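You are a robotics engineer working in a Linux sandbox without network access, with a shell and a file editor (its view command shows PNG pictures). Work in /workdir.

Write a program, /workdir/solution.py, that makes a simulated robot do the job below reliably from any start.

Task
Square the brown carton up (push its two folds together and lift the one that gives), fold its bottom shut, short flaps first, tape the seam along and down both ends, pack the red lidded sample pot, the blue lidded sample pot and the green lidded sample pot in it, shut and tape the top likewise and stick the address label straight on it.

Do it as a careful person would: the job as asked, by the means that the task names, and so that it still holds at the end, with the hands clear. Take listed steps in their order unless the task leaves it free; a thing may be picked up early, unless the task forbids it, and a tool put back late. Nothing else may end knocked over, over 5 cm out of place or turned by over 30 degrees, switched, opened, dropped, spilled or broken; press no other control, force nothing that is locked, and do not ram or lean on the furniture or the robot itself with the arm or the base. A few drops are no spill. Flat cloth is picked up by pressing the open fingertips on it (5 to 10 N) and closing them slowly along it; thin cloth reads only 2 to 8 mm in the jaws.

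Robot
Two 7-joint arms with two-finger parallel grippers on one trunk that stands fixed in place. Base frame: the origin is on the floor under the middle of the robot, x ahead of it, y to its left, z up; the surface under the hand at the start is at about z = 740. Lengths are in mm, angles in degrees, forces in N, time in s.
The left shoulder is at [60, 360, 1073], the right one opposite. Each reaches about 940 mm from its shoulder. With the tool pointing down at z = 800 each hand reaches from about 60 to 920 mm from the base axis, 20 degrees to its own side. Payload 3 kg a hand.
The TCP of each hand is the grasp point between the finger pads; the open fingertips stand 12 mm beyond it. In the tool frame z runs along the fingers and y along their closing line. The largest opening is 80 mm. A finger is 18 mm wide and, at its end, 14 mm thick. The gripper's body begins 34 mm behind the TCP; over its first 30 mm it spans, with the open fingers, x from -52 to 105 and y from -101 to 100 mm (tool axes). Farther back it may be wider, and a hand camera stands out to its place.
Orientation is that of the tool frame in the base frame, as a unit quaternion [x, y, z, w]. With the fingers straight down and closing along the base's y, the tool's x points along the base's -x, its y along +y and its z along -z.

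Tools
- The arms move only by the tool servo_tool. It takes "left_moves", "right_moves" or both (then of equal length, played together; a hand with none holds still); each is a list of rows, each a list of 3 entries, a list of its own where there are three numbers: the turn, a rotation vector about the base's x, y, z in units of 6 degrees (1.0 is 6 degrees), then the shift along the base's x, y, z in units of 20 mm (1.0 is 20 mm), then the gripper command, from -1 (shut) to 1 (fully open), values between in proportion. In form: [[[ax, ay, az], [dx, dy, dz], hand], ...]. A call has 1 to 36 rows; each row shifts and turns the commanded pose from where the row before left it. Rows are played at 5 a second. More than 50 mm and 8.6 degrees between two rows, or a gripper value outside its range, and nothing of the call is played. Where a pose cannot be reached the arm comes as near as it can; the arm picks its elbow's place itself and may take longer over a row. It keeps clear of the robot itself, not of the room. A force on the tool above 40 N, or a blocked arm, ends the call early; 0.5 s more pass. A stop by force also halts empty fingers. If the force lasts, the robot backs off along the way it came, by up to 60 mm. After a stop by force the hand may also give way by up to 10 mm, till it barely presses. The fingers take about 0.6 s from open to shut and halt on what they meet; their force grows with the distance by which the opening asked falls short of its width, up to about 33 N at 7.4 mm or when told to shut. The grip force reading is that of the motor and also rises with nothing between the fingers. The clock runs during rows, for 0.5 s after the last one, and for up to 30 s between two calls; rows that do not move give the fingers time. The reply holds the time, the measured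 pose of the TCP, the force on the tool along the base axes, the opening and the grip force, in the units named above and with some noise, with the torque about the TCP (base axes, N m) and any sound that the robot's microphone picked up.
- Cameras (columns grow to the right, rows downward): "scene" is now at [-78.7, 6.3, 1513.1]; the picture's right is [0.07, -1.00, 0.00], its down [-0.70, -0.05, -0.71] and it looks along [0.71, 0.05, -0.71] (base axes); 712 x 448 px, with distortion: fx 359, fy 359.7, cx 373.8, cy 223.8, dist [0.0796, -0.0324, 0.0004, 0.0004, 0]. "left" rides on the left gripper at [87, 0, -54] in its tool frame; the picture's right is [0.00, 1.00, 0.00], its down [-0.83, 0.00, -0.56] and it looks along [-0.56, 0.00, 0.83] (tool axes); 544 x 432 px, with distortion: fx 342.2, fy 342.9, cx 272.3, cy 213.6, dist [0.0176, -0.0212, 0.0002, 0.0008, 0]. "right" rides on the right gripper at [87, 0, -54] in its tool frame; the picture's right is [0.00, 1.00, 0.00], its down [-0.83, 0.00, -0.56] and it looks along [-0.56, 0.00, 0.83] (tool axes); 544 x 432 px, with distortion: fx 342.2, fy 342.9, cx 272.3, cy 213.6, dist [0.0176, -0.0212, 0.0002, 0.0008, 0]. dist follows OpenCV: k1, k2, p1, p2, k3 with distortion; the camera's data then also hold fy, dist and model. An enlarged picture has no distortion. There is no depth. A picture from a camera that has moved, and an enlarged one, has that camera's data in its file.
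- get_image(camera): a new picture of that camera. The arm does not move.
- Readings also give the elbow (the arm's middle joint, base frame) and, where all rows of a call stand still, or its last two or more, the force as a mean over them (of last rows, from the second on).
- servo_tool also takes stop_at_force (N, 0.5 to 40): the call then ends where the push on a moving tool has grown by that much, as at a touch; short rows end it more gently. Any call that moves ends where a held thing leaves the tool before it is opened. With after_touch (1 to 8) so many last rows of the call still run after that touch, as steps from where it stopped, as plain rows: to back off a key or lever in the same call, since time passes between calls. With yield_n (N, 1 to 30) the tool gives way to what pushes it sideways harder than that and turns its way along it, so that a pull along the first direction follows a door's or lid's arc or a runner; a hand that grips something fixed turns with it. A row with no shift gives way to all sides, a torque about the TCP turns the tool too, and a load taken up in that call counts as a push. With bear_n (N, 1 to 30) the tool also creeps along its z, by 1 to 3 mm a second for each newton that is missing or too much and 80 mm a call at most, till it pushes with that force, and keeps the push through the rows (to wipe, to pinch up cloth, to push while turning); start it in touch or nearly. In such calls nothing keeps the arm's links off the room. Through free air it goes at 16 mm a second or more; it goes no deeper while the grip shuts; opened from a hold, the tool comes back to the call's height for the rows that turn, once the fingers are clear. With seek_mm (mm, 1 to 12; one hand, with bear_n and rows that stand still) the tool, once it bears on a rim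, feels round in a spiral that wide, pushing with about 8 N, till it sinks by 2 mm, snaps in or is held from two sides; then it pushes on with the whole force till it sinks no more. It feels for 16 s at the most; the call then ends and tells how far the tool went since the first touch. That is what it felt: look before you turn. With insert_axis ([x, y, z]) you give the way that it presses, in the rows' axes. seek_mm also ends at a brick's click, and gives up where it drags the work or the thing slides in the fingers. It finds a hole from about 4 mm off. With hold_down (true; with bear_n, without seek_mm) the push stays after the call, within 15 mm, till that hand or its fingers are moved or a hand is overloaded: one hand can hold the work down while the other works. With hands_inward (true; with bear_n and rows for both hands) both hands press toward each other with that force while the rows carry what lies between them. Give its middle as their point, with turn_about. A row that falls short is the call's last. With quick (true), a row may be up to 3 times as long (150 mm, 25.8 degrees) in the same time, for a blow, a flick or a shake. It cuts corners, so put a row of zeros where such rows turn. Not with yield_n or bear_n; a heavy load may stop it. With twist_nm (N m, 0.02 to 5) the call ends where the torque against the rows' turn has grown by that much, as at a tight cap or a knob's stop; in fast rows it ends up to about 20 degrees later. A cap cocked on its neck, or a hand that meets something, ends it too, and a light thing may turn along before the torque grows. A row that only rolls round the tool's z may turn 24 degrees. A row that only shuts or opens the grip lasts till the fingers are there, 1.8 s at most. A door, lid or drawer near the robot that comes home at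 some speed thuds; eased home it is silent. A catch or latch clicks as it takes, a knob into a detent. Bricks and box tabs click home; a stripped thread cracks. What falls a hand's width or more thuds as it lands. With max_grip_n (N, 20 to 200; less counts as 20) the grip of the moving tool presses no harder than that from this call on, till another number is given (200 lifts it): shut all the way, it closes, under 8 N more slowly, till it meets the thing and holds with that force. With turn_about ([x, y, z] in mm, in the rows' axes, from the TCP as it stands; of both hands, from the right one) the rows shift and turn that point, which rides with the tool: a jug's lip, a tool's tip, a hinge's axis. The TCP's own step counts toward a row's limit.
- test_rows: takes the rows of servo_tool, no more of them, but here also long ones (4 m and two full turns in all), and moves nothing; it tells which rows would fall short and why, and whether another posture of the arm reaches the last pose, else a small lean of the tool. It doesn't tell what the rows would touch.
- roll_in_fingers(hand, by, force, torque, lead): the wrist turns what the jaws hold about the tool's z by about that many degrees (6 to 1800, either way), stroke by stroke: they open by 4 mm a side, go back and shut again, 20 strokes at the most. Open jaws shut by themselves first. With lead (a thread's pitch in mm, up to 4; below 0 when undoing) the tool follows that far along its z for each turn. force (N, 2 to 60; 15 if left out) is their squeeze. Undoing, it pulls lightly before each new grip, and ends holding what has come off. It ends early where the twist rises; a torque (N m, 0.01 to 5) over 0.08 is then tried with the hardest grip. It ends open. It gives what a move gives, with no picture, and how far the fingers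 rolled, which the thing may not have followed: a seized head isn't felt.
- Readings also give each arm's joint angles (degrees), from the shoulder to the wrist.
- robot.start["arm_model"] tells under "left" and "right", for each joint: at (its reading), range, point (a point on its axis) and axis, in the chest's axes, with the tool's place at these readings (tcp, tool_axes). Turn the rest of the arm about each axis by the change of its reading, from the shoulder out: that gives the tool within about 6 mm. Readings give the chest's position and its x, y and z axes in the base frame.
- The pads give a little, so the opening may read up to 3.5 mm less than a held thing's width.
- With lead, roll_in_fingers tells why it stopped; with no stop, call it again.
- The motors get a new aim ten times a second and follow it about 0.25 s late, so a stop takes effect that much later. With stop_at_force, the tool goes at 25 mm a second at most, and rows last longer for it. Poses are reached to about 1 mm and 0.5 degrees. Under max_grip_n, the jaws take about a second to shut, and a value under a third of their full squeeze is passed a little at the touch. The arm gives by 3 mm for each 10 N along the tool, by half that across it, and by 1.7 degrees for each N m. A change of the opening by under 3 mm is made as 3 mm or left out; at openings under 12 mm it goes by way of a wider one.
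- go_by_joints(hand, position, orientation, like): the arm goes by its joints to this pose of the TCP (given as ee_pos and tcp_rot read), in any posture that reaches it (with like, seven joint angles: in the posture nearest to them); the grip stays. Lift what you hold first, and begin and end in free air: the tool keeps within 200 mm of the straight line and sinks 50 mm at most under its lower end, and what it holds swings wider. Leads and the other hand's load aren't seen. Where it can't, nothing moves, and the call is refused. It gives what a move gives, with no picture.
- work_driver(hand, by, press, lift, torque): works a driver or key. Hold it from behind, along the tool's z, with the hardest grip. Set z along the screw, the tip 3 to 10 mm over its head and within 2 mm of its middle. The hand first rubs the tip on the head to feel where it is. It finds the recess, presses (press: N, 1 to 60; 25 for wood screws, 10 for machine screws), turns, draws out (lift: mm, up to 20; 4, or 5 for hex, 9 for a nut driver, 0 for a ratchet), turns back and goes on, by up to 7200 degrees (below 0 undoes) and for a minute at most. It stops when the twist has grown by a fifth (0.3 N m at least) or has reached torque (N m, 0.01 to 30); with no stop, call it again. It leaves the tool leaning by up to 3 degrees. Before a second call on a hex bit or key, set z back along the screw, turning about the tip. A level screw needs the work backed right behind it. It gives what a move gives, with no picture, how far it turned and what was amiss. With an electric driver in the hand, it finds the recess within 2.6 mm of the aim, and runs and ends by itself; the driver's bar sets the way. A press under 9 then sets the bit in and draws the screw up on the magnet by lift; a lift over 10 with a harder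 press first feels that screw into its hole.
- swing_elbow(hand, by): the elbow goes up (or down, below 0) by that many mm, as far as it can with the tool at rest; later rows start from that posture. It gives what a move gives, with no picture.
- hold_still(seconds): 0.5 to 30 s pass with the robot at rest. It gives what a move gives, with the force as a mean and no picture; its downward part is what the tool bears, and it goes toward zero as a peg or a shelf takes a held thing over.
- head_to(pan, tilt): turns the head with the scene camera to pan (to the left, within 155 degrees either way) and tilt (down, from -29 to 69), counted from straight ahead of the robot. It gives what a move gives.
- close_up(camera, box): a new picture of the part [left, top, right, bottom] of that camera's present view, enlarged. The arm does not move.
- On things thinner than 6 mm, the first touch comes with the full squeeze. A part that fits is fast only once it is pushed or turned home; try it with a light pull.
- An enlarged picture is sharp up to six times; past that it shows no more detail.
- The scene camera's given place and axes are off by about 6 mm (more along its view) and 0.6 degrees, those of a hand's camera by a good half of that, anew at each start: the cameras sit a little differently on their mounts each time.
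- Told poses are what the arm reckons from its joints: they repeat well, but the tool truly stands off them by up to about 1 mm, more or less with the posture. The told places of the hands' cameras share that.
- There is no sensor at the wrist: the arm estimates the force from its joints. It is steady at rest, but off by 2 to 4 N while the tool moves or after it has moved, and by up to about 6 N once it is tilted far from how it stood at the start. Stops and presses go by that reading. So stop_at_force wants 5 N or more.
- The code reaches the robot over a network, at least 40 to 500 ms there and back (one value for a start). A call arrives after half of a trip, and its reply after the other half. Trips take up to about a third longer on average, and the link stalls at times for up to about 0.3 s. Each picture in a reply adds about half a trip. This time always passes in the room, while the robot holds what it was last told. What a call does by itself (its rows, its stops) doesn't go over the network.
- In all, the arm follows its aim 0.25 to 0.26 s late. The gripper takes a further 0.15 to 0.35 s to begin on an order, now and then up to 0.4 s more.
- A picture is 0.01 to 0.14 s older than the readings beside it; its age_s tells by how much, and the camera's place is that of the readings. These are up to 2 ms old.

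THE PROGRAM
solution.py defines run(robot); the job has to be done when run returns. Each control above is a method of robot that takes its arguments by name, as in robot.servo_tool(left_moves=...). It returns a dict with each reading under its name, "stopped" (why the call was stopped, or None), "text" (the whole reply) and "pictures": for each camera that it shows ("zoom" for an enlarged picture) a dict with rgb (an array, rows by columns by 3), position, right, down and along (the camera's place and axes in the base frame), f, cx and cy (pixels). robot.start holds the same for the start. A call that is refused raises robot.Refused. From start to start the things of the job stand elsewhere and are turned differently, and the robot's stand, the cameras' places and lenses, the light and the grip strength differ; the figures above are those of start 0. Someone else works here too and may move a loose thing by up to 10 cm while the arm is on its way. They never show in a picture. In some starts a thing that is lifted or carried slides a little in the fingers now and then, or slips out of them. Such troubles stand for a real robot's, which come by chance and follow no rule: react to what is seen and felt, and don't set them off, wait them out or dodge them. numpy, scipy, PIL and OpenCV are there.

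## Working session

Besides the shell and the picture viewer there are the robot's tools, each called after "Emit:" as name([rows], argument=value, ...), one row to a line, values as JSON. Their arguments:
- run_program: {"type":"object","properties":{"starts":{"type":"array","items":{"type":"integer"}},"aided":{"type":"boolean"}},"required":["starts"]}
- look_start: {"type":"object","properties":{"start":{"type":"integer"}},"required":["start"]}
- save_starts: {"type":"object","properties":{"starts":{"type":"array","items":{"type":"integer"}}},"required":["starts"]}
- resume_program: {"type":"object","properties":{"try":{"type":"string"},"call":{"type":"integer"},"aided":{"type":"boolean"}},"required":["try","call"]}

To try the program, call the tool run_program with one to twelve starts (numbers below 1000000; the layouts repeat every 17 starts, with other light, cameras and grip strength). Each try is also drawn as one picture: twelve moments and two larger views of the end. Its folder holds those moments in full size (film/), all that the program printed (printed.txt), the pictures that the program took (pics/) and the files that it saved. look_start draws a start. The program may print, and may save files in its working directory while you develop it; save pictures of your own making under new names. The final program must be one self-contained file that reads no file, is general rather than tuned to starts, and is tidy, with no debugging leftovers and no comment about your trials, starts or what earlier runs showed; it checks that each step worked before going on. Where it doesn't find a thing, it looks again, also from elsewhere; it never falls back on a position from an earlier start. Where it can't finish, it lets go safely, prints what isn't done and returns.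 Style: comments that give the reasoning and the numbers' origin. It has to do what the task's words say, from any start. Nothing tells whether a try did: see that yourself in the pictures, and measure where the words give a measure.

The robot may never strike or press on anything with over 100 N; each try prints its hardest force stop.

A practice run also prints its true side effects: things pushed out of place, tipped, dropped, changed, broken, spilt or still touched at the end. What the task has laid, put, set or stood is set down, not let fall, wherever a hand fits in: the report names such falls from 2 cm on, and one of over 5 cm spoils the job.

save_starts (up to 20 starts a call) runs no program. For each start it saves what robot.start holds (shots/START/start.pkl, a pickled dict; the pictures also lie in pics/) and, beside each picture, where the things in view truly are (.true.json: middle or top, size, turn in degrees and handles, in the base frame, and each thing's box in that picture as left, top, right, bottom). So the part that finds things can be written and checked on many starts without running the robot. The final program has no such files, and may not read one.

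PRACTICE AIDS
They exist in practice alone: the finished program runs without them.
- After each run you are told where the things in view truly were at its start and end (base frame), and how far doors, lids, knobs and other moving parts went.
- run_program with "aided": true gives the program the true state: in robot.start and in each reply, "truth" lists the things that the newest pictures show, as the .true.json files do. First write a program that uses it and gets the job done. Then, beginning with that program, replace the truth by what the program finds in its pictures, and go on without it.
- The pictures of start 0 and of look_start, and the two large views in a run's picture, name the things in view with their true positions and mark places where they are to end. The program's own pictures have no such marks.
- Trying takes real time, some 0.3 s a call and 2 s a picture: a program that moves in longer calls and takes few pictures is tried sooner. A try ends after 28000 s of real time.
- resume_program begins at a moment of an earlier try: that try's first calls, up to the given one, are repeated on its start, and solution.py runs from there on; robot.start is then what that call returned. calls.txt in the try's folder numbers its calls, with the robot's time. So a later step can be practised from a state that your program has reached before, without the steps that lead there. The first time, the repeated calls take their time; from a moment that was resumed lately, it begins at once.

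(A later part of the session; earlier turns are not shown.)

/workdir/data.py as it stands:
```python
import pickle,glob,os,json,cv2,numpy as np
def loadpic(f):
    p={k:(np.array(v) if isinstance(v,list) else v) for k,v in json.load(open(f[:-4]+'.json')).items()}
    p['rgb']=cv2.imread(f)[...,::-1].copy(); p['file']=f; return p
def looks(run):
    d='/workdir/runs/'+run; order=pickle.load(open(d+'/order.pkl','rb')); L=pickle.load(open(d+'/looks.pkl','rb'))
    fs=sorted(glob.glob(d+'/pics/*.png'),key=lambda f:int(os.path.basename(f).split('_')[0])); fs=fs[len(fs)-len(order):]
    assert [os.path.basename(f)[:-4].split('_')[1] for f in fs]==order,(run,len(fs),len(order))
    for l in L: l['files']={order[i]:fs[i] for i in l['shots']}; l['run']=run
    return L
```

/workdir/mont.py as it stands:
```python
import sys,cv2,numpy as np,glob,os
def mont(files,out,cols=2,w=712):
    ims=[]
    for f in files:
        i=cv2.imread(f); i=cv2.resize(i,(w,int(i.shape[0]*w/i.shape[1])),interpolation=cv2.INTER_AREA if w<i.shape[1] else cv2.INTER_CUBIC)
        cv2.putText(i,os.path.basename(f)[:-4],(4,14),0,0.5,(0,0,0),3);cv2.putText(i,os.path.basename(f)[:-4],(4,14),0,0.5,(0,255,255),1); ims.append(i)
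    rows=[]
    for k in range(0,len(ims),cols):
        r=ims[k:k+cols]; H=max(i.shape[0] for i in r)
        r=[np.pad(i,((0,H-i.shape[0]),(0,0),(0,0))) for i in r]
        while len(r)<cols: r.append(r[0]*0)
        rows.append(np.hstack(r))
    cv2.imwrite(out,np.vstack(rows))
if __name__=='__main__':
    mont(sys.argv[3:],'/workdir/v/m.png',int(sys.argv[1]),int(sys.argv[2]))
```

```bash
cd /workdir; cat sv3.py; ls runs/142_start118/pics runs/142_start118/film; ls runs/142_start121/pics | tail -30; tail -30 runs/142_start121/calls.txt
```

```text
import sys,re,time
from data import *
exec(''.join(open(os.environ.get('SRC','src')+'/'+f).read() for f in ('a_base.py','b_eyes.py','c_job.py')))
from multiprocessing import Pool
np.set_printoptions(precision=2, suppress=True, linewidth=200)
cv2.setNumThreads(1)
PARKED=looks('140_start110')[0]['read']
def recorded():
    out={}
    for d in sorted(glob.glob('runs/*_start*')):
        if int(d[5:8])<100: continue
        f=sorted(glob.glob(d+'/pics/*.png'))[:14]; s=''.join(x[:-4].split('_')[-1][0] for x in f)
        if s=='lrslrszlrlrlrz' and os.path.basename(f[3]).startswith('003'): out[int(d.split('start')[1])]=(d,f[3:])
    return out
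PERT=float(os.environ.get('PERT',0)); SEED=[0]; plain=loadpic
def loadpic(f):
    p=plain(f); cam=f[:-4].split('_')[-1].replace('zoom','scene')
    if PERT:
        w=np.random.default_rng(SEED[0]*3+CAMERAS.index(cam)).normal(size=3); w*=PERT*(1 if cam=='scene' else .35)/np.linalg.norm(w)
        A=Rotation.from_rotvec(np.radians(w)).as_matrix()@np.array([p[k] for k in ('right','down','along')])
        p['right'],p['down'],p['along']=A
    return p
class Rob:
    """Plays the survey's pictures back."""
    Refused=RuntimeError
    def __init__(s,files): s.start=dict(PARKED); s.files=list(files)
    def get_image(s,camera):
        f=s.files.pop(0); assert camera in f,(camera,f); return {'pictures':{camera:loadpic(f)}}
    def close_up(s,camera,box):
        f=s.files.pop(0); assert 'zoom' in f; return {'pictures':{'zoom':loadpic(f)}}
def replay(a):
    n,(d,files)=a; SEED[0]=n; job=Job(Rob(files)); job.arms.call=job.arms.move=job.park=lambda *a,**k:None
    V=[]; take=job.eyes.take
    def rec(*a,**k):
        v=take(*a,**k)
        for x in v:
            if len(V)>=3: x.blocks=[]
        V.extend(v); return v
    Q=[]; ref=job.eyes.refine
    def ref2(*a,**k):
        o=ref(*a,**k); Q.append(o[1]); return o
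    job.eyes.refine=ref2
    job.eyes.take=rec; t=time.process_time(); err=None
    try: job.survey()
    except (Failed,IndexError) as e: err=e
    t=time.process_time()-t
    if not job.board: return dict(n=n,d=d,err=err)
    large=[job.carton,job.board,job.feeder]; S=sum((x.solids() for x in large),[])
    fit=np.array([[fitness(x.solids(),[v],2,[s for y in large if y is not x for s in y.solids()])[0,0] for x in large] for v in V])
    sh=np.array([job.eyes.refine(large,[v],blurs=(1,))[1] for v in V])
    return dict(n=n,d=d,err=err,t=t,q=Q[1],mounts=job.eyes.mounts.copy(),large=[(x.x,x.y,x.yaw) for x in large],fit=fit,sh=sh,loose={k:(v.x,v.y,v.yaw) for k,v in job.loose.items()})
if __name__=='__main__':
    R=recorded(); sel=[int(x) for x in sys.argv[2:]] or sorted(R); print(len(R),len(sel),flush=True)
    with Pool(2,maxtasksperchild=1) as p:
        out=[]
        for r in p.imap(replay,[(n,R[n]) for n in sel]):
            out.append(r); pickle.dump(out,open(sys.argv[1],'wb'))
            print(r['n'],r['err'] or '',*([r['mounts'][2],'fit',r['fit'][2],'sh',r['sh'][2],'q',r['q'],'%.0fs'%r['t']] if 'mounts' in r else []),flush=True)
runs/142_start118/film:
00_0s.png
01_0s.png
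02_4s.png
03_4s.png
04_14s.png
05_14s.png
06_19s.png
07_19s.png
08_25s.png
09_25s.png
10_25s.png
11_25s.png

runs/142_start118/pics:
000_left.json
000_left.png
000_right.json
000_right.png
000_scene.json
000_scene.png
003_left.json
003_left.png
004_right.json
004_right.png
005_scene.json
005_scene.png
006_zoom.json
006_zoom.png
009_left.json
009_left.png
010_right.json
010_right.png
012_left.json
012_left.png
013_right.json
013_right.png
016_left.json
016_left.png
017_right.json
017_right.png
018_zoom.json
018_zoom.png
280_left.json
280_left.png
281_right.json
281_right.png
282_zoom.json
282_zoom.png
283_left.json
283_left.png
285_right.json
285_right.png
286_zoom.json
286_zoom.png
290_right.json
290_right.png
293_right.json
293_right.png
294_zoom.json
294_zoom.png
296_right.json
296_right.png
297_zoom.json
297_zoom.png
299_right.json
299_right.png
300_zoom.json
300_zoom.png
302_right.json
302_right.png
303_zoom.json
303_zoom.png
234 620.2 s servo_tool
235 622.7 s servo_tool
236 623.0 s get_image
237 623.7 s get_image
238 624.2 s close_up
239 642.5 s servo_tool
240 642.9 s get_image
241 643.4 s get_image
242 643.9 s close_up
243 646.0 s get_image
244 646.6 s get_image
245 647.1 s close_up
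246 650.9 s servo_tool
247 654.2 s servo_tool
248 655.7 s servo_tool
249 656.0 s get_image
250 660.9 s servo_tool
251 662.4 s servo_tool
252 662.7 s get_image
253 663.3 s close_up
254 666.6 s servo_tool
255 667.1 s get_image
256 667.8 s close_up
257 674.0 s servo_tool
258 674.4 s get_image
259 675.0 s close_up
260 679.0 s servo_tool
261 679.4 s get_image
262 680.0 s close_up
263 682.3 s servo_tool
```

```bash
cd /workdir; sed -n 470,935p src/c_job.py
```

```text
        arms.move(right=[hold(part, 0) for part in steps(0, 1, 0.05)])
        self.release = None
        arms.move(right=Pose(gap=40))
        arms.move(right=hold(1, 40, 90), step=20)
        require(self.look(self.expected).apart(station) < 20, 'the carton did not turn')

    def turn_over(self):
        station, half = self.station, WIDTH / 2 + CARD
        end_z = TABLE + LENGTH / 2 + CARD
        if self.carton.rests_on == 'flaps':
            carton = self.carton
            self.expected = Carton(station.x + 45, station.y, 0.0, 'end', **ALL_SHUT)
            self.tumble((carton.x, carton.y, CREASE_Z['flaps'] - LONG_CREASE, carton.yaw),
                        (station.x + 45, station.y, end_z, 0), half, (0, 0), -45, 925)
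            self.look(self.expected)
        if self.carton.rests_on == 'end':
            carton = self.carton
            self.expected = Carton(station.x, station.y, station.yaw, 'bottom')
            self.tumble((carton.x, carton.y, end_z, carton.yaw),
                        (station.x, station.y, CREASE_Z['bottom'] - LONG_CREASE, station.yaw),
                        half, (-30, 35), -55, 925)
            self.look(self.expected)
        require(self.carton.rests_on == 'bottom', 'the carton did not turn over')

    # ---- flaps

    def fold_bottom_ends(self):
        """Folds both short flaps in and on into the empty carton, so far that they spring back to level.
        The carton stands crosswise: each hand pushes with its inner finger."""
        arms, frame = self.arms, self.top_frame()
        crease = SHORT_CREASE - LONG_CREASE

        def pose(side, inward, z):
            return frame.tips((-8, side * (HALF_L - inward), crease + z), DOWN, 80)

        arms.both(pose, [(-110, 140), (-75, 45)])
        arms.both(pose, [(41 * sind(a) - 55, 41 * cosd(a) + 1) for a in steps(0, 88, 8)])
        arms.both(pose, [(-14, -22), (-24, -41), (-38, -42)], step=5)
        arms.both(pose, [(-24, -41), (-14, -22), (-16, 10), (-25, 95)], step=12)
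        arms.both(pose, [(-70, 150)])
        carton = self.look(replace(self.carton, far=SHUT, near=SHUT), flaps=('far', 'near'))
        require(min(carton.far, carton.near) > 70, 'a short flap stayed up')
        self.carton = replace(carton, far=SHUT, near=SHUT)

    @staticmethod
    def end_pose(frame, side, length, z, gap, lean):
        """The left hand at the far end or the right one at the near end, its inner pad at that length."""
        return frame.tips((side * (length + gap / 2), 0, z), leaning(side, lean, -side * Y), gap)

    def splay(self):
        """Bends all four top flaps far outward, so that they stay out of the gripper's way. Opposite flaps
        are pushed together, which keeps the light carton in its place."""
        arms, frame = self.arms, self.top_frame()
        crease = SHORT_CREASE - LONG_CREASE

        def long(side, angle, off=0.0, up=0.0):
            y = HALF_W + 52 * sind(angle) - CARD / 2 * cosd(angle)
            z = 52 * cosd(angle) + CARD / 2 * sind(angle)
            corner = np.interp(angle, [125, 155], [-FINGER, FINGER])
            return frame.tips((0, side * (y + off), z + up), leaning(side, 50, -side * Y), 50, x=corner)

        def short(side, length, z):
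            return self.end_pose(frame, side, length, z + FINGER * sind(20), 44, 20)

        self.expected = replace(self.carton, far=-54.0, near=-54.0, left=-64.0, right=-64.0)
        arms.both(long, [(0, 60, 110), (0, 20, 70), (0, -18, 30)])
        arms.both(long, [(0, -20, 0)], step=10)
        arms.both(long, steps(0, 126, 6))
        arms.both(long, list(steps(120, 40, 10)) + [(30, 30, 50)])
        arms.both(short, [(93, 150), (93, 85)])
        arms.both(short, [(93, 36)], step=12)
        arms.both(short, [(HALF_L + 38 * sind(a) - CARD / 2 * cosd(a), crease + 38 * cosd(a) + CARD / 2 * sind(a))
                          for a in steps(0, 90, 9)])
        arms.both(short, [(139, -16)], step=5)
        arms.both(short, [(139, 0), (130, 35), (115, 130)], step=15)
        self.park()
        carton = self.look(self.expected, flaps=FLAPS)
        require(max(getattr(carton, name) for name in FLAPS) < -40, 'a top flap stayed up')

    def fold_top_ends(self):
        """Brings the short flaps up by their rims and folds them in, as deep as the pots allow."""
        arms, frame = self.arms, self.top_frame()
        crease, start = SHORT_CREASE - LONG_CREASE, min(self.carton.far, self.carton.near, 0)

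        def pose(side, length, z, lean=12):
            # The jaws open as the flap folds, which keeps the two grippers' bodies apart.
            gap = np.clip(2 * (102 - length), 0, 80)
            return self.end_pose(frame, side, length + THICK, z + FINGER * sind(lean), gap, lean)

        def rim(side, angle, off=0.0, up=0.0):
            return pose(side, HALF_L - FLAP * sind(angle) + 3 + off, crease + FLAP * cosd(angle) - 15 + up,
                        np.interp(angle, [-50, 0], [28, 15]))

        self.expected = replace(self.carton, far=69.0, near=69.0)
        arms.move(**{hand: shifted(rim(side, start, -20, 130), side * 130 * Y) for hand, side in SIDE.items()})
        arms.both(rim, [(start, -10, 90), (start, 8, 35)])
        arms.both(rim, [(start, 8)], step=15)
        arms.both(rim, steps(start, 0, 5))
        arms.both(pose, [(HALF_L - 40 * sind(a), crease + np.interp(a, [0, 45], [54, 40]) * cosd(a) + 1)
                         for a in steps(0, 88, 6)])
        arms.both(pose, [(62, crease - 27)], step=5)
        arms.both(pose, [(62, 10), (62, 110)], step=12)
        self.park()
        carton = self.look(self.expected, flaps=('far', 'near'))
        require(min(carton.far, carton.near) > 50, 'a short flap stayed up')

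    def long_flap(self, side, angle, along, off=0.0, up=0.0):
        """The pose that holds a long flap at an angle. A flap that leans out is pushed by its rim. From
        upright on, the fingertips roll on one spot of its face, since sliding would drag the carton."""
        lean = np.interp(angle, [-25, 20, 70], [0, 40, 50])
        on_rim = np.interp(angle, [-20, 0], [1, 0])
        corner = np.interp(angle + lean, [85, 95], [-FINGER, FINGER])
        reach = np.interp(angle, [-20, 0, 20], [FLAP, 56, 51 - corner])
        y = HALF_W - reach * sind(angle) + CARD / 2 * cosd(angle)
        z = reach * cosd(angle) + CARD / 2 * sind(angle) - 15 * on_rim
        return self.top_frame().tips((along, side * (y + off), z + up), leaning(side, lean, side * Y), 36, x=corner)

    def shut_together(self):
        """Folds both long flaps at once near the far end, where a short flap lies under the fingers."""
        arms, start = self.arms, min(self.carton.left, self.carton.right)

        def pose(side, angle, off=0.0, up=0.0):
            return self.long_flap(side, angle, 62, off, up)

        arms.both(pose, [(start, 70, 130), (start, 30, 30)])
        arms.both(pose, [(start, 15 * cosd(start), 15 * sind(start))], step=15)
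        arms.both(pose, steps(start, SHUT, 5))
        arms.move(right=pose(-1, SHUT, 0, -5), left=pose(1, SHUT), step=5)
        return 62

    def shut_in_turn(self):
        """The short top flaps spring half open: the right hand keeps both down till the left flap covers them."""
        arms, frame, left = self.arms, self.top_frame(), self.carton.left

        def keep(z, y=-48):
            return frame.tips((0, y, z + SHORT_CREASE - LONG_CREASE + CARD / 2), leaning(-1, 12, -Y), 80, x=FINGER)

        def flap(side, angle, off=0.0, up=0.0):
            return self.long_flap(side, angle, -30 if side > 0 else 62, off, up)

        arms.move(left=flap(1, left, 50, 190), right=keep(200, -130))
        arms.move(left=flap(1, left, 10, 40), right=keep(60))
        arms.move(left=flap(1, left, 10), right=keep(-4), step=6)
        arms.move(left=[flap(1, a) for a in steps(left, SHUT, 5)] + [flap(1, SHUT, 0, -6)])
        arms.move(right=[keep(30, -58), keep(120, -110)], step=20)
        carton = self.look(replace(self.carton, far=SHUT, near=SHUT, left=SHUT), ['right'], ['right'])
        arms.move(right=[flap(-1, carton.right, 30, 150), flap(-1, carton.right, 10, 50)])
        arms.move(right=flap(-1, carton.right, 10), step=15)
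        arms.move(right=[flap(-1, a) for a in steps(carton.right, SHUT, 5)] + [flap(-1, SHUT, 0, -5)])
        return -30

    def hold_seam(self, along):
        """The left hand leaves its flap and takes over both at the near end, which frees the right hand."""
        arms = self.arms

        def pose(y, z, gap):
            return self.top_frame().tips((-70, y, z + CARD / 2), rot(Y, -30) @ DOWN, gap, x=FINGER)

        arms.move(left=[self.long_flap(1, a, along) for a in (70, 50, 30)] + [self.long_flap(1, 20, along, 40, 70)])
        self.look(replace(self.carton, **{**ALL_SHUT, 'left': 40.0}), ['left'], ['left'])
        arms.move(left=[shifted(pose(150, 190, 80), 30 * X), pose(35, 110, 80)])
        arms.move(left=pose(35, 58, 80), step=20)
        arms.move(left=[pose(5, 38, 80), pose(0, 22, 60), pose(0, 5, 50), pose(0, -8, 50)], step=6)
        arms.move(right=self.long_flap(-1, SHUT, 62, 40, 60), step=15)
        arms.nudge('right', vec(-30, -80, 80))
        carton = self.look(replace(self.carton, **ALL_SHUT), ['right'], ['left', 'right'])
        require(min(carton.left, carton.right) > 60, 'a long flap stayed open')     # it would spring back to 45

    def hold_side(self):
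        """The left hand moves out of the gun's way, onto the left flap beside the tape."""
        arms, frame, start = self.arms, self.top_frame(), self.arms.aim['left']

        def pose(off, z):
            return frame.tips((0, 52 + off, z + CARD / 2), leaning(1, 45, Y), 80, x=FINGER)

        arms.move(left=shifted(start, 40 * Z), step=10)
        arms.move(left=[shifted(start, vec(0, 160, 80)), pose(70, 50), pose(0, 12)])
        arms.move(left=pose(0, -8), step=6)

    # ---- tape

    def seal(self):
        """Shuts the long flaps and tapes them. They hold if both edges of the strip are seen to lie level,
        since a flap that sprang open would take its edge up with it."""
        if not self.strip_laid:
            self.hold_seam(self.shut_in_turn() if self.carton.right < -20 else self.shut_together())
            self.tape()
        self.strip_laid = False
        carton = self.carton = replace(self.look(replace(self.carton, **ALL_SHUT)), **ALL_SHUT)
        seam = Tape(carton.x, carton.y, carton.yaw, CREASE_Z[carton.rests_on] + CARD / 2)
        strip = self.eyes.find([seam], self.eyes.take(SIDE, carton.middle()), 0, 6)
        require(strip, 'the tape does not hold the flaps')
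        aside = max(abs(seam.frame().local(strip.frame().point(end, 0, 0))[1]) for end in (-HALF_L, HALF_L))
        require(aside < TAPE_ASIDE, 'the tape lies beside the seam')
        print(f'The tape lies within {aside:.0f} mm of the seam.')

    def tape(self):
        """Tapes the seam while the left hand holds the carton, a second time if the first strip is in doubt."""
        arms, hold = self.arms, self.arms.aim['left']
        self.fetch_gun()
        arms.move(left=hold, right=self.gun_pose(115, 40, -10))
        arms.nudge('left', -np.clip((16 - arms.force('left')[2]) / STIFFNESS, 0, 4) * Z)
        require(arms.force('left')[2] > 10, 'the left hand does not hold the carton against the pull of the tape')
        for halfway in (self.hold_side, lambda: None):
            self.strip_laid = self.lay_strip(halfway)
            if self.inspect_gun() < TAPE_ASIDE and self.strip_laid:
                break
        else:
            raise Failed('the tape does not run along the seam from wall to wall in one piece')
        self.return_gun()
        arms.nudge('left', vec(0, 20, 40), step=15)
        self.park()

    def gun_pose(self, x, z, lean, frame=None):
        """The roller's axle at x and z from the middle of the seam, the handle leaning toward the robot."""
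        frame = frame or self.top_frame()
        gun = frame.R @ rot(-Y, lean) @ np.column_stack([-Z, X, -Y])
        return self.gun.correct(Pose(frame.point(x, 0, z + CARD / 2) - gun @ ROLLER, gun @ DOWN))

    def pick_gun(self):
        def grip_of(gun):
            rest = gun.frame(gun.foot + HANDLE_HEIGHT - 2)
            return Pose(rest.point(GUN_GRIP, 0, 0), rest.R @ DOWN, 44)

        self.park('right')
        # The head's weight twists the grip with 0.3 N m, nearly all that weak jaws hold: no jerk on top of it.
        return self.pick('tape gun', grip_of, 21.8, np.r_[np.cumsum(steps(4, 20, 2)), 170])

    def fetch_gun(self):
        for _ in range(3):
            grip = self.pick_gun()
            self.gun, self.release = Held(0, 0, 0, self.loose['tape gun'], grip), self.return_gun
            self.arms.move(right=Pose(vec(650, grip.p[1] + 60, self.gun_pose(0, 40, 0).p[2])), step=20)
            self.inspect_gun()
            if max(-self.gun.x, self.gun.y) < 10:       # else the pads are too far back, or half off the handle
                return
            self.return_gun()
        raise Failed('the tape gun does not stay in the fingers')

    def inspect_gun(self):
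        """Held upright and to the right of the scene camera, where the hand does not hide it, the gun shows
        how it sits in the fingers. Returns how far its roller has slid across the seam since the last time."""
        aside = Frame((STATION_X, -145, self.top_frame().origin[2]), 0)
        self.arms.move(right=self.gun_pose(115, 40, -10, aside), step=20)
        before = replace(self.gun, hand=self.arms.aim['right'])
        views = self.eyes.take((), before.hand.p, 260)
        seen = self.eyes.in_hand(before, views, range(-66, 7, 6), range(-6, 25, 6))
        require(seen, 'the tape gun sits badly in the hand')
        self.gun, roller = seen, DOWN.T @ ROLLER
        return abs((seen.place_of(roller) - before.place_of(roller)) @ self.top_frame().R[:, 1])

    def return_gun(self):
        arms, high = self.arms, self.gun_pose(0, 70, 0).p[2]
        x, y, z = arms.aim['right'].p
        arms.move(right=[Pose(vec(x, y, max(z, high))), Pose(vec(min(x, 620), self.carton.y - 200, high))])
        self.put_back('tape gun', self.gun.correct(self.gun.grip), 250)

    def tidy_gun(self):
        """Brings the gun to its place if it has slipped out on the way back there."""
        if 'tape gun' in self.homes:
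            self.put_back('tape gun', self.pick_gun(), 170)
            self.park()
            require('tape gun' not in self.homes, 'the tape gun has slipped out again')

    def lay_strip(self, halfway):
        """Rolls one strip up the far wall, along the seam and down the near wall, and pulls it off there.
        Returns whether it was heard to run off the roll (a rip every 30 mm) all the way and to part only then.

        The roller touches a wall with its axle at x = 116 and the top at z = 12.5; the tape takes from about
        5 N on. It ends about 8 mm short of the walls' middle, to keep off the tails of the other seam."""
        arms, tail = self.arms, -42

        def roll(*points, step=5):
            arms.sounds.clear()
            arms.move(right=[self.gun_pose(*point) for point in points], step=step, turn=4)
            return set(arms.sounds)

        # A push across the gun pries weak jaws open before the tape takes. It still grows as they are pried
        # further, so it deepens till the tape is heard. That needs a moment at rest, and the roller sinks by
        # a fifth of the way that the gun gives.
        roll((126, 30, -5), (126, tail, -5), step=20)
        free_force, free_torque = arms.force('right')[2], arms.torque('right')[1]
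        x, far = 108, set()
        for z, deeper in ((tail, 24), (tail + 14, 12), (tail + 28, 6)):
            for x in range(x, x - deeper - 1, -6):
                if roll(*[(x, z + (112 - x) / 5, -5)] * 3):
                    break
            far.update(arms.sounds)
            require(far, 'the tape does not take on the far wall')
        # The jaws cannot force the roller over an edge, so it goes round through the air and draws the tape
        # after it. Held back at the far edge it would twist the wrist by -0.8 N m, against +0.4 on the top.
        top = roll((125, -10, -5), (124, 10, -15), (113, 19, -15), (101, 19, -15), (99, 8, -15), (87, 8, -15))
        require(arms.torque('right')[1] > free_torque - 0.2, 'the tape gun is caught at the far edge')
        # The push on the top, meant to be 9 N, tells better than a picture how far the gun juts from the hand.
        missing = 9 - (arms.force('right')[2] - free_force)
        self.gun = replace(self.gun, x=self.gun.x + np.clip(missing / STIFFNESS, -4, 4))
        top |= roll((87, 8, -15), (30, 8, -10))
        halfway()
        top |= roll((-50, 8, 0), (-90, 8, 0), (-100, 9, 0))
        # On the near wall the gun lies level and pushes lengthwise: a push across it would add to the
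        # leverage of its own weight and pry weak jaws open.
        top |= roll((-112, 13, 0), *np.linspace((-122, 6, 20), (-124, -10, 86), 12), step=10)
        for x in (-110, -107, -104):
            near = roll((-122, -10, 86), (x, -10, 86), (x, tail, 86))
            if near:
                break
        roll((-130, tail, 60), (-140, -26, 40), (-150, -10, 20), (-140, 50, 0), (-110, 70, 0), step=10)
        return far == top == near == {'rip'}

    # ---- pots

    def pack(self):
        """A pot that slips out over the carton lands in it, so a second try begins with a look inside."""
        inside = self.pots_inside() if 'red pot' in self.homes else set()
        self.park()
        for colour in POT_SLOTS:
            if f'{colour} pot' in self.loose and colour not in inside:
                self.pack_pot(colour)
            self.loose.pop(f'{colour} pot', None)
        self.park('right')
        require(self.pots_inside() == set(POT_SLOTS), 'a pot is not in the carton')

    def pots_inside(self):
        """The colours of the lids in the carton. One counts from 150 square mm on, which is half of what the
        rim of a pot shows that has fallen on its head."""
        carton, spacing = self.look(self.carton), 3
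        level = carton.frame(CARTON_FLOOR + POT_HEIGHT / 2)
        grid = product(*(steps(-size / 2, size / 2, spacing) for size in (LENGTH, WIDTH)))
        points = np.array([level.point(x, y, 0) for x, y in grid])
        return {colour for view in self.eyes.take(SIDE, carton.middle()) for colour in POT_SLOTS
                if view.in_hue(points[view.shows(points, carton.solids())], colour) * spacing ** 2 > 150}

    def pack_pot(self, colour):
        """Takes a pot by its lid with leaning fingers and lowers it in tilted, till its foot is 7 mm over the
        floor: the gripper is too wide to go deeper into the carton."""
        arms, name = self.arms, f'{colour} pot'
        x, y, heading, tilt, lean = POT_SLOTS[colour]
        height, drop, carry = POT_HEIGHT + TIP - 10.5, 7, 980        # the tips reach 10.5 mm down the lid
        R = leaning(1, lean, -Y)

        def grip_of(pot):
            """Turned as little as lets the open fingers down beside the pot without touching other things."""
            at = pot.frame(pot.foot + height).origin
            tips = np.array(list(product((-13, 0, 13), (-47, -30, 30, 47), [TIP])))
            turns = sorted(range(-75, 76, 15), key=abs)
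            others = self.others(pot)
            blocked = [hidden(at + tips @ (rot(Z, turn) @ R).T, at + 9999 * Z, others).sum() for turn in turns]
            return Pose(at, rot(Z, turns[np.argmin(blocked)]) @ R, 58)

        def back_on_board():
            arms.move(right=Pose(vec(*arms.aim['right'].p[:2], carry)))
            self.put_back(name, grip, 190)

        arms.move(right=Pose(vec(*grip_of(self.loose[name]).p[:2], carry + 20), R))
        grip = self.pick(name, grip_of, 47, [carry - BOARD_TOP - height])
        self.release = back_on_board
        if not self.eyes.still_there(self.carton, self.eyes.take((), self.carton.middle())):
            self.look(self.carton, ['left'])        # the gripper brushes the carton if a pot stands close to it
            self.park('left')
        frame, tilted = self.top_frame(), rot(Z, heading) @ rot(Y, tilt)
        foot = vec(x, y, drop + POT_RADIUS * abs(sind(tilt)))
        foot += rot(Z, heading) @ X * np.sign(tilt) * POT_RADIUS * (1 - cosd(tilt))
        at = frame.point(*(foot + tilted @ Z * height)) + (CARTON_FLOOR - frame.origin[2]) * Z
        arms.move(right=[Pose(vec(*at[:2], carry), frame.R @ rot(Z, heading) @ R), Pose(R=frame.R @ tilted @ R)])
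        arms.move(right=Pose(at + 25 * Z), step=20)
        arms.move(right=Pose(at), step=5)
        self.release = None
        arms.move(right=Pose(gap=60))
        arms.move(right=Pose(vec(*at[:2], carry + 10)), step=20)

    # ---- label

    def dab(self, x, y, z):
        """The right hand's shut fingertips over the top, leaning away from the left hand."""
        return self.top_frame().tips((x, y, z + CARD / 2), rot(Z, 40) @ leaning(-1, 30, -Y), 0, x=FINGER)

    def lay_label(self):
        """Pinches the label's free end, peels it up and lays it along the top, far end first. The right
        hand pins that end down, so that the label stays behind when the left one lets go."""
        arms, top = self.arms, self.top_frame()

        def pinch(frame, x, y, z, gap, dip=42):
            """Places the tip of the lower finger, which takes 14 mm of the 30 that jut out of the feeder.
            With less dip, the wrist cannot bend up far enough."""
            return frame.tips((x - LABEL_LENGTH / 2 + 14, y, z), rot(Y, dip - 90) @ down(Y), gap, y=-gap / 2)

        def poses(feeder):
            frame = feeder.frame(FEEDER_TOP)
            return [view_pose(frame.origin, feeder.yaw, 12, 300), view_pose(frame.origin, feeder.yaw, 12, 190),
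                    pinch(frame, -60, 0, 6, 50)]

        def lay(x, z, gap=0):
            return held.correct(pinch(top, x, LABEL_ASIDE, z, gap, 45))

        def back_on_feeder():
            arms.nudge('left', 100 * Z)
            arms.move(left=[pinch(feeder, 10, 0, 170, 0), pinch(feeder, 0, 0, 20, 0)], step=20)
            arms.move(left=[pinch(feeder, 0, 0, 10, 30)] * 3 + [pinch(feeder, -60, 0, 20, 30)], step=10)

        self.park()
        self.feeder = self.approach('left', self.feeder, poses, ELBOW_OUT)
        feeder = self.feeder.frame(FEEDER_TOP)
        arms.move(left=[pinch(feeder, -30, 0, -15, 34), pinch(feeder, -3, 0, -15, 34)], step=10)
        # The lower finger rises almost straight up as the jaws shut; on its own slant it would shove the feeder.
        arms.move(left=[pinch(feeder, 4 - 7 * part, 0, 11 - 26 * part, 34 * part) for part in steps(1, 0, 0.125)[1:]])
        arms.move(left=Pose(gap=0))
        self.release = back_on_feeder
        arms.move(left=pinch(feeder, 6, 0, 35, 0), step=5)
        arms.move(left=pinch(feeder, 10, 0, 170, 0), step=15)
        # In the fingers it points along them and droops by about 7 degrees.
        held = Held(0, 0, 0, self.feeder.label(), pinch(feeder, 0, 0, 0, 0, -7))
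        arms.go_by_joints('left', lay(8, 150), ELBOW_OUT)
        for heading, tilt in ((150, 35), (120, 45)):
            arms.move(left=lay(8, 120), right=view_pose(top.point(-10, LABEL_ASIDE, 80), heading, tilt, 260), step=25)
            views = self.eyes.take(['right'])
            seen = self.eyes.in_hand(replace(held, hand=arms.aim['left']), views, range(-12, 13, 6), (-6, 0, 6))
            if seen:
                break
        require(seen, 'the label is not in the hand')
        held = seen
        arms.move(left=lay(8, 70), right=self.dab(80, -110, 120), step=15)
        self.release = None
        arms.move(left=[lay(8, 36), lay(4, 25), lay(1, 19)], step=5)
        arms.move(right=self.dab(38, 12, 25), step=25)
        arms.move(right=self.dab(38, 12, -4), step=5)       # about 9 N
        arms.move(left=[lay(-3, 16, 10)] * 3 + [lay(-19, 18, 10), lay(-33, 26, 10)], step=4)
        arms.move(left=lay(-60, 90, 10), step=20)

    def press_label(self):
        """Dabs the label down from end to end, since wiping would drag the carton, and measures how it lies."""
        arms = self.arms
        self.park('left')
        arms.move(right=self.dab(38, 12, 12), step=8)
        arms.move(right=[self.dab(x, LABEL_ASIDE, z) for x in (38, 12, -12, -38) for z in (12, -4, -4, -4, 12)], step=6)
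        arms.move(right=self.dab(0, -60, 100))
        carton = self.look(self.carton)
        guess = Label(carton.x, carton.y, carton.yaw, CREASE_Z['bottom'] + CARD / 2)
        label = self.eyes.find([guess], self.eyes.take(SIDE), 60, 30)
        require(label, 'the label is not on the carton')
        print(f'The label lies {abs(label.yaw - carton.yaw):.0f} degrees off the line of the carton.')

    def push_back(self):
        """The carton's near end juts over the table's edge; two fingers on its top slide it back."""
        arms, top, by = self.arms, self.top_frame(), FINAL_X - self.carton.x

        def pose(x, z):
            return shifted(top.tips((0, 0, z + CARD / 2), DOWN, 80), x * X)

        self.park('left')
        arms.move(right=[pose(0, 100), pose(0, 15)])
        arms.move(right=[pose(0, -5), pose(by, -5), pose(by, 15)], step=6)       # about 7 N
        self.park()
        require(self.look(replace(self.carton, x=FINAL_X)).x > FINAL_X - 20, 'the carton did not slide')
        self.park()


def run(robot):
    job = Job(robot)
    plan = job.plan()
    for index, (_, step) in enumerate(plan):
        try:
            job.attempt(step)
        except (Failed, robot.Refused) as trouble:
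            print(f'Stopped, as {trouble}. Not done: {"; ".join(name for name, _ in plan[index:])}.')
            return
    print('Done.')
```

```bash
cd /workdir; python3 -c "
from mont import mont
d='runs/142_start121/pics/'
mont([d+f for f in ['290_right.png','293_right.png','294_zoom.png','296_right.png','297_zoom.png','299_right.png','300_zoom.png','302_right.png','303_zoom.png']],'v/m.png',3,1800)"; ls runs/142_start121/pics | grep png | tail -42 | tr '\n' ' '; sed -n 205,236p runs/142_start121/calls.txt | tr '\n' ';'
```

```text
227_left.png 228_right.png 229_zoom.png 234_right.png 236_right.png 240_zoom.png 245_left.png 246_right.png 247_zoom.png 250_left.png 251_right.png 252_zoom.png 253_left.png 254_right.png 255_zoom.png 259_right.png 262_right.png 263_zoom.png 265_right.png 266_zoom.png 268_right.png 270_zoom.png 272_right.png 273_zoom.png 276_left.png 277_right.png 278_zoom.png 280_left.png 281_right.png 282_zoom.png 283_left.png 285_right.png 286_zoom.png 290_right.png 293_right.png 294_zoom.png 296_right.png 297_zoom.png 299_right.png 300_zoom.png 302_right.png 303_zoom.png 205 562.5 s servo_tool;206 565.0 s servo_tool;207 565.4 s get_image;208 565.9 s get_image;209 566.6 s close_up;210 582.7 s servo_tool;211 583.3 s get_image;212 583.8 s get_image;213 584.3 s close_up;214 586.5 s get_image;215 587.0 s get_image;216 587.6 s close_up;217 591.1 s servo_tool;218 594.4 s servo_tool;219 595.7 s servo_tool;220 596.1 s get_image;221 601.1 s servo_tool;222 602.6 s servo_tool;223 603.0 s get_image;224 603.5 s close_up;225 606.8 s servo_tool;226 607.2 s get_image;227 607.7 s close_up;228 613.0 s servo_tool;229 613.4 s get_image;230 613.9 s close_up;231 617.1 s servo_tool;232 617.4 s get_image;233 618.0 s close_up;234 620.2 s servo_tool;235 622.7 s servo_tool;236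 623.0 s get_image;
```

View /workdir/v/m.png

```text
read_image /workdir/v/m.png failed: ret.returncode=1, ret.stderr=b'convert: the picture is 5400x4287 pixels; each side may be at most 4096\n'
```

```bash
cd /workdir; python3 -c "
from mont import mont
d='runs/142_start121/pics/'
mont([d+f for f in ['240_zoom.png','247_zoom.png','259_right.png','262_right.png','263_zoom.png','265_right.png','266_zoom.png','268_right.png','272_right.png']],'v/m.png',3,620)"
```

```text
(no output)
```

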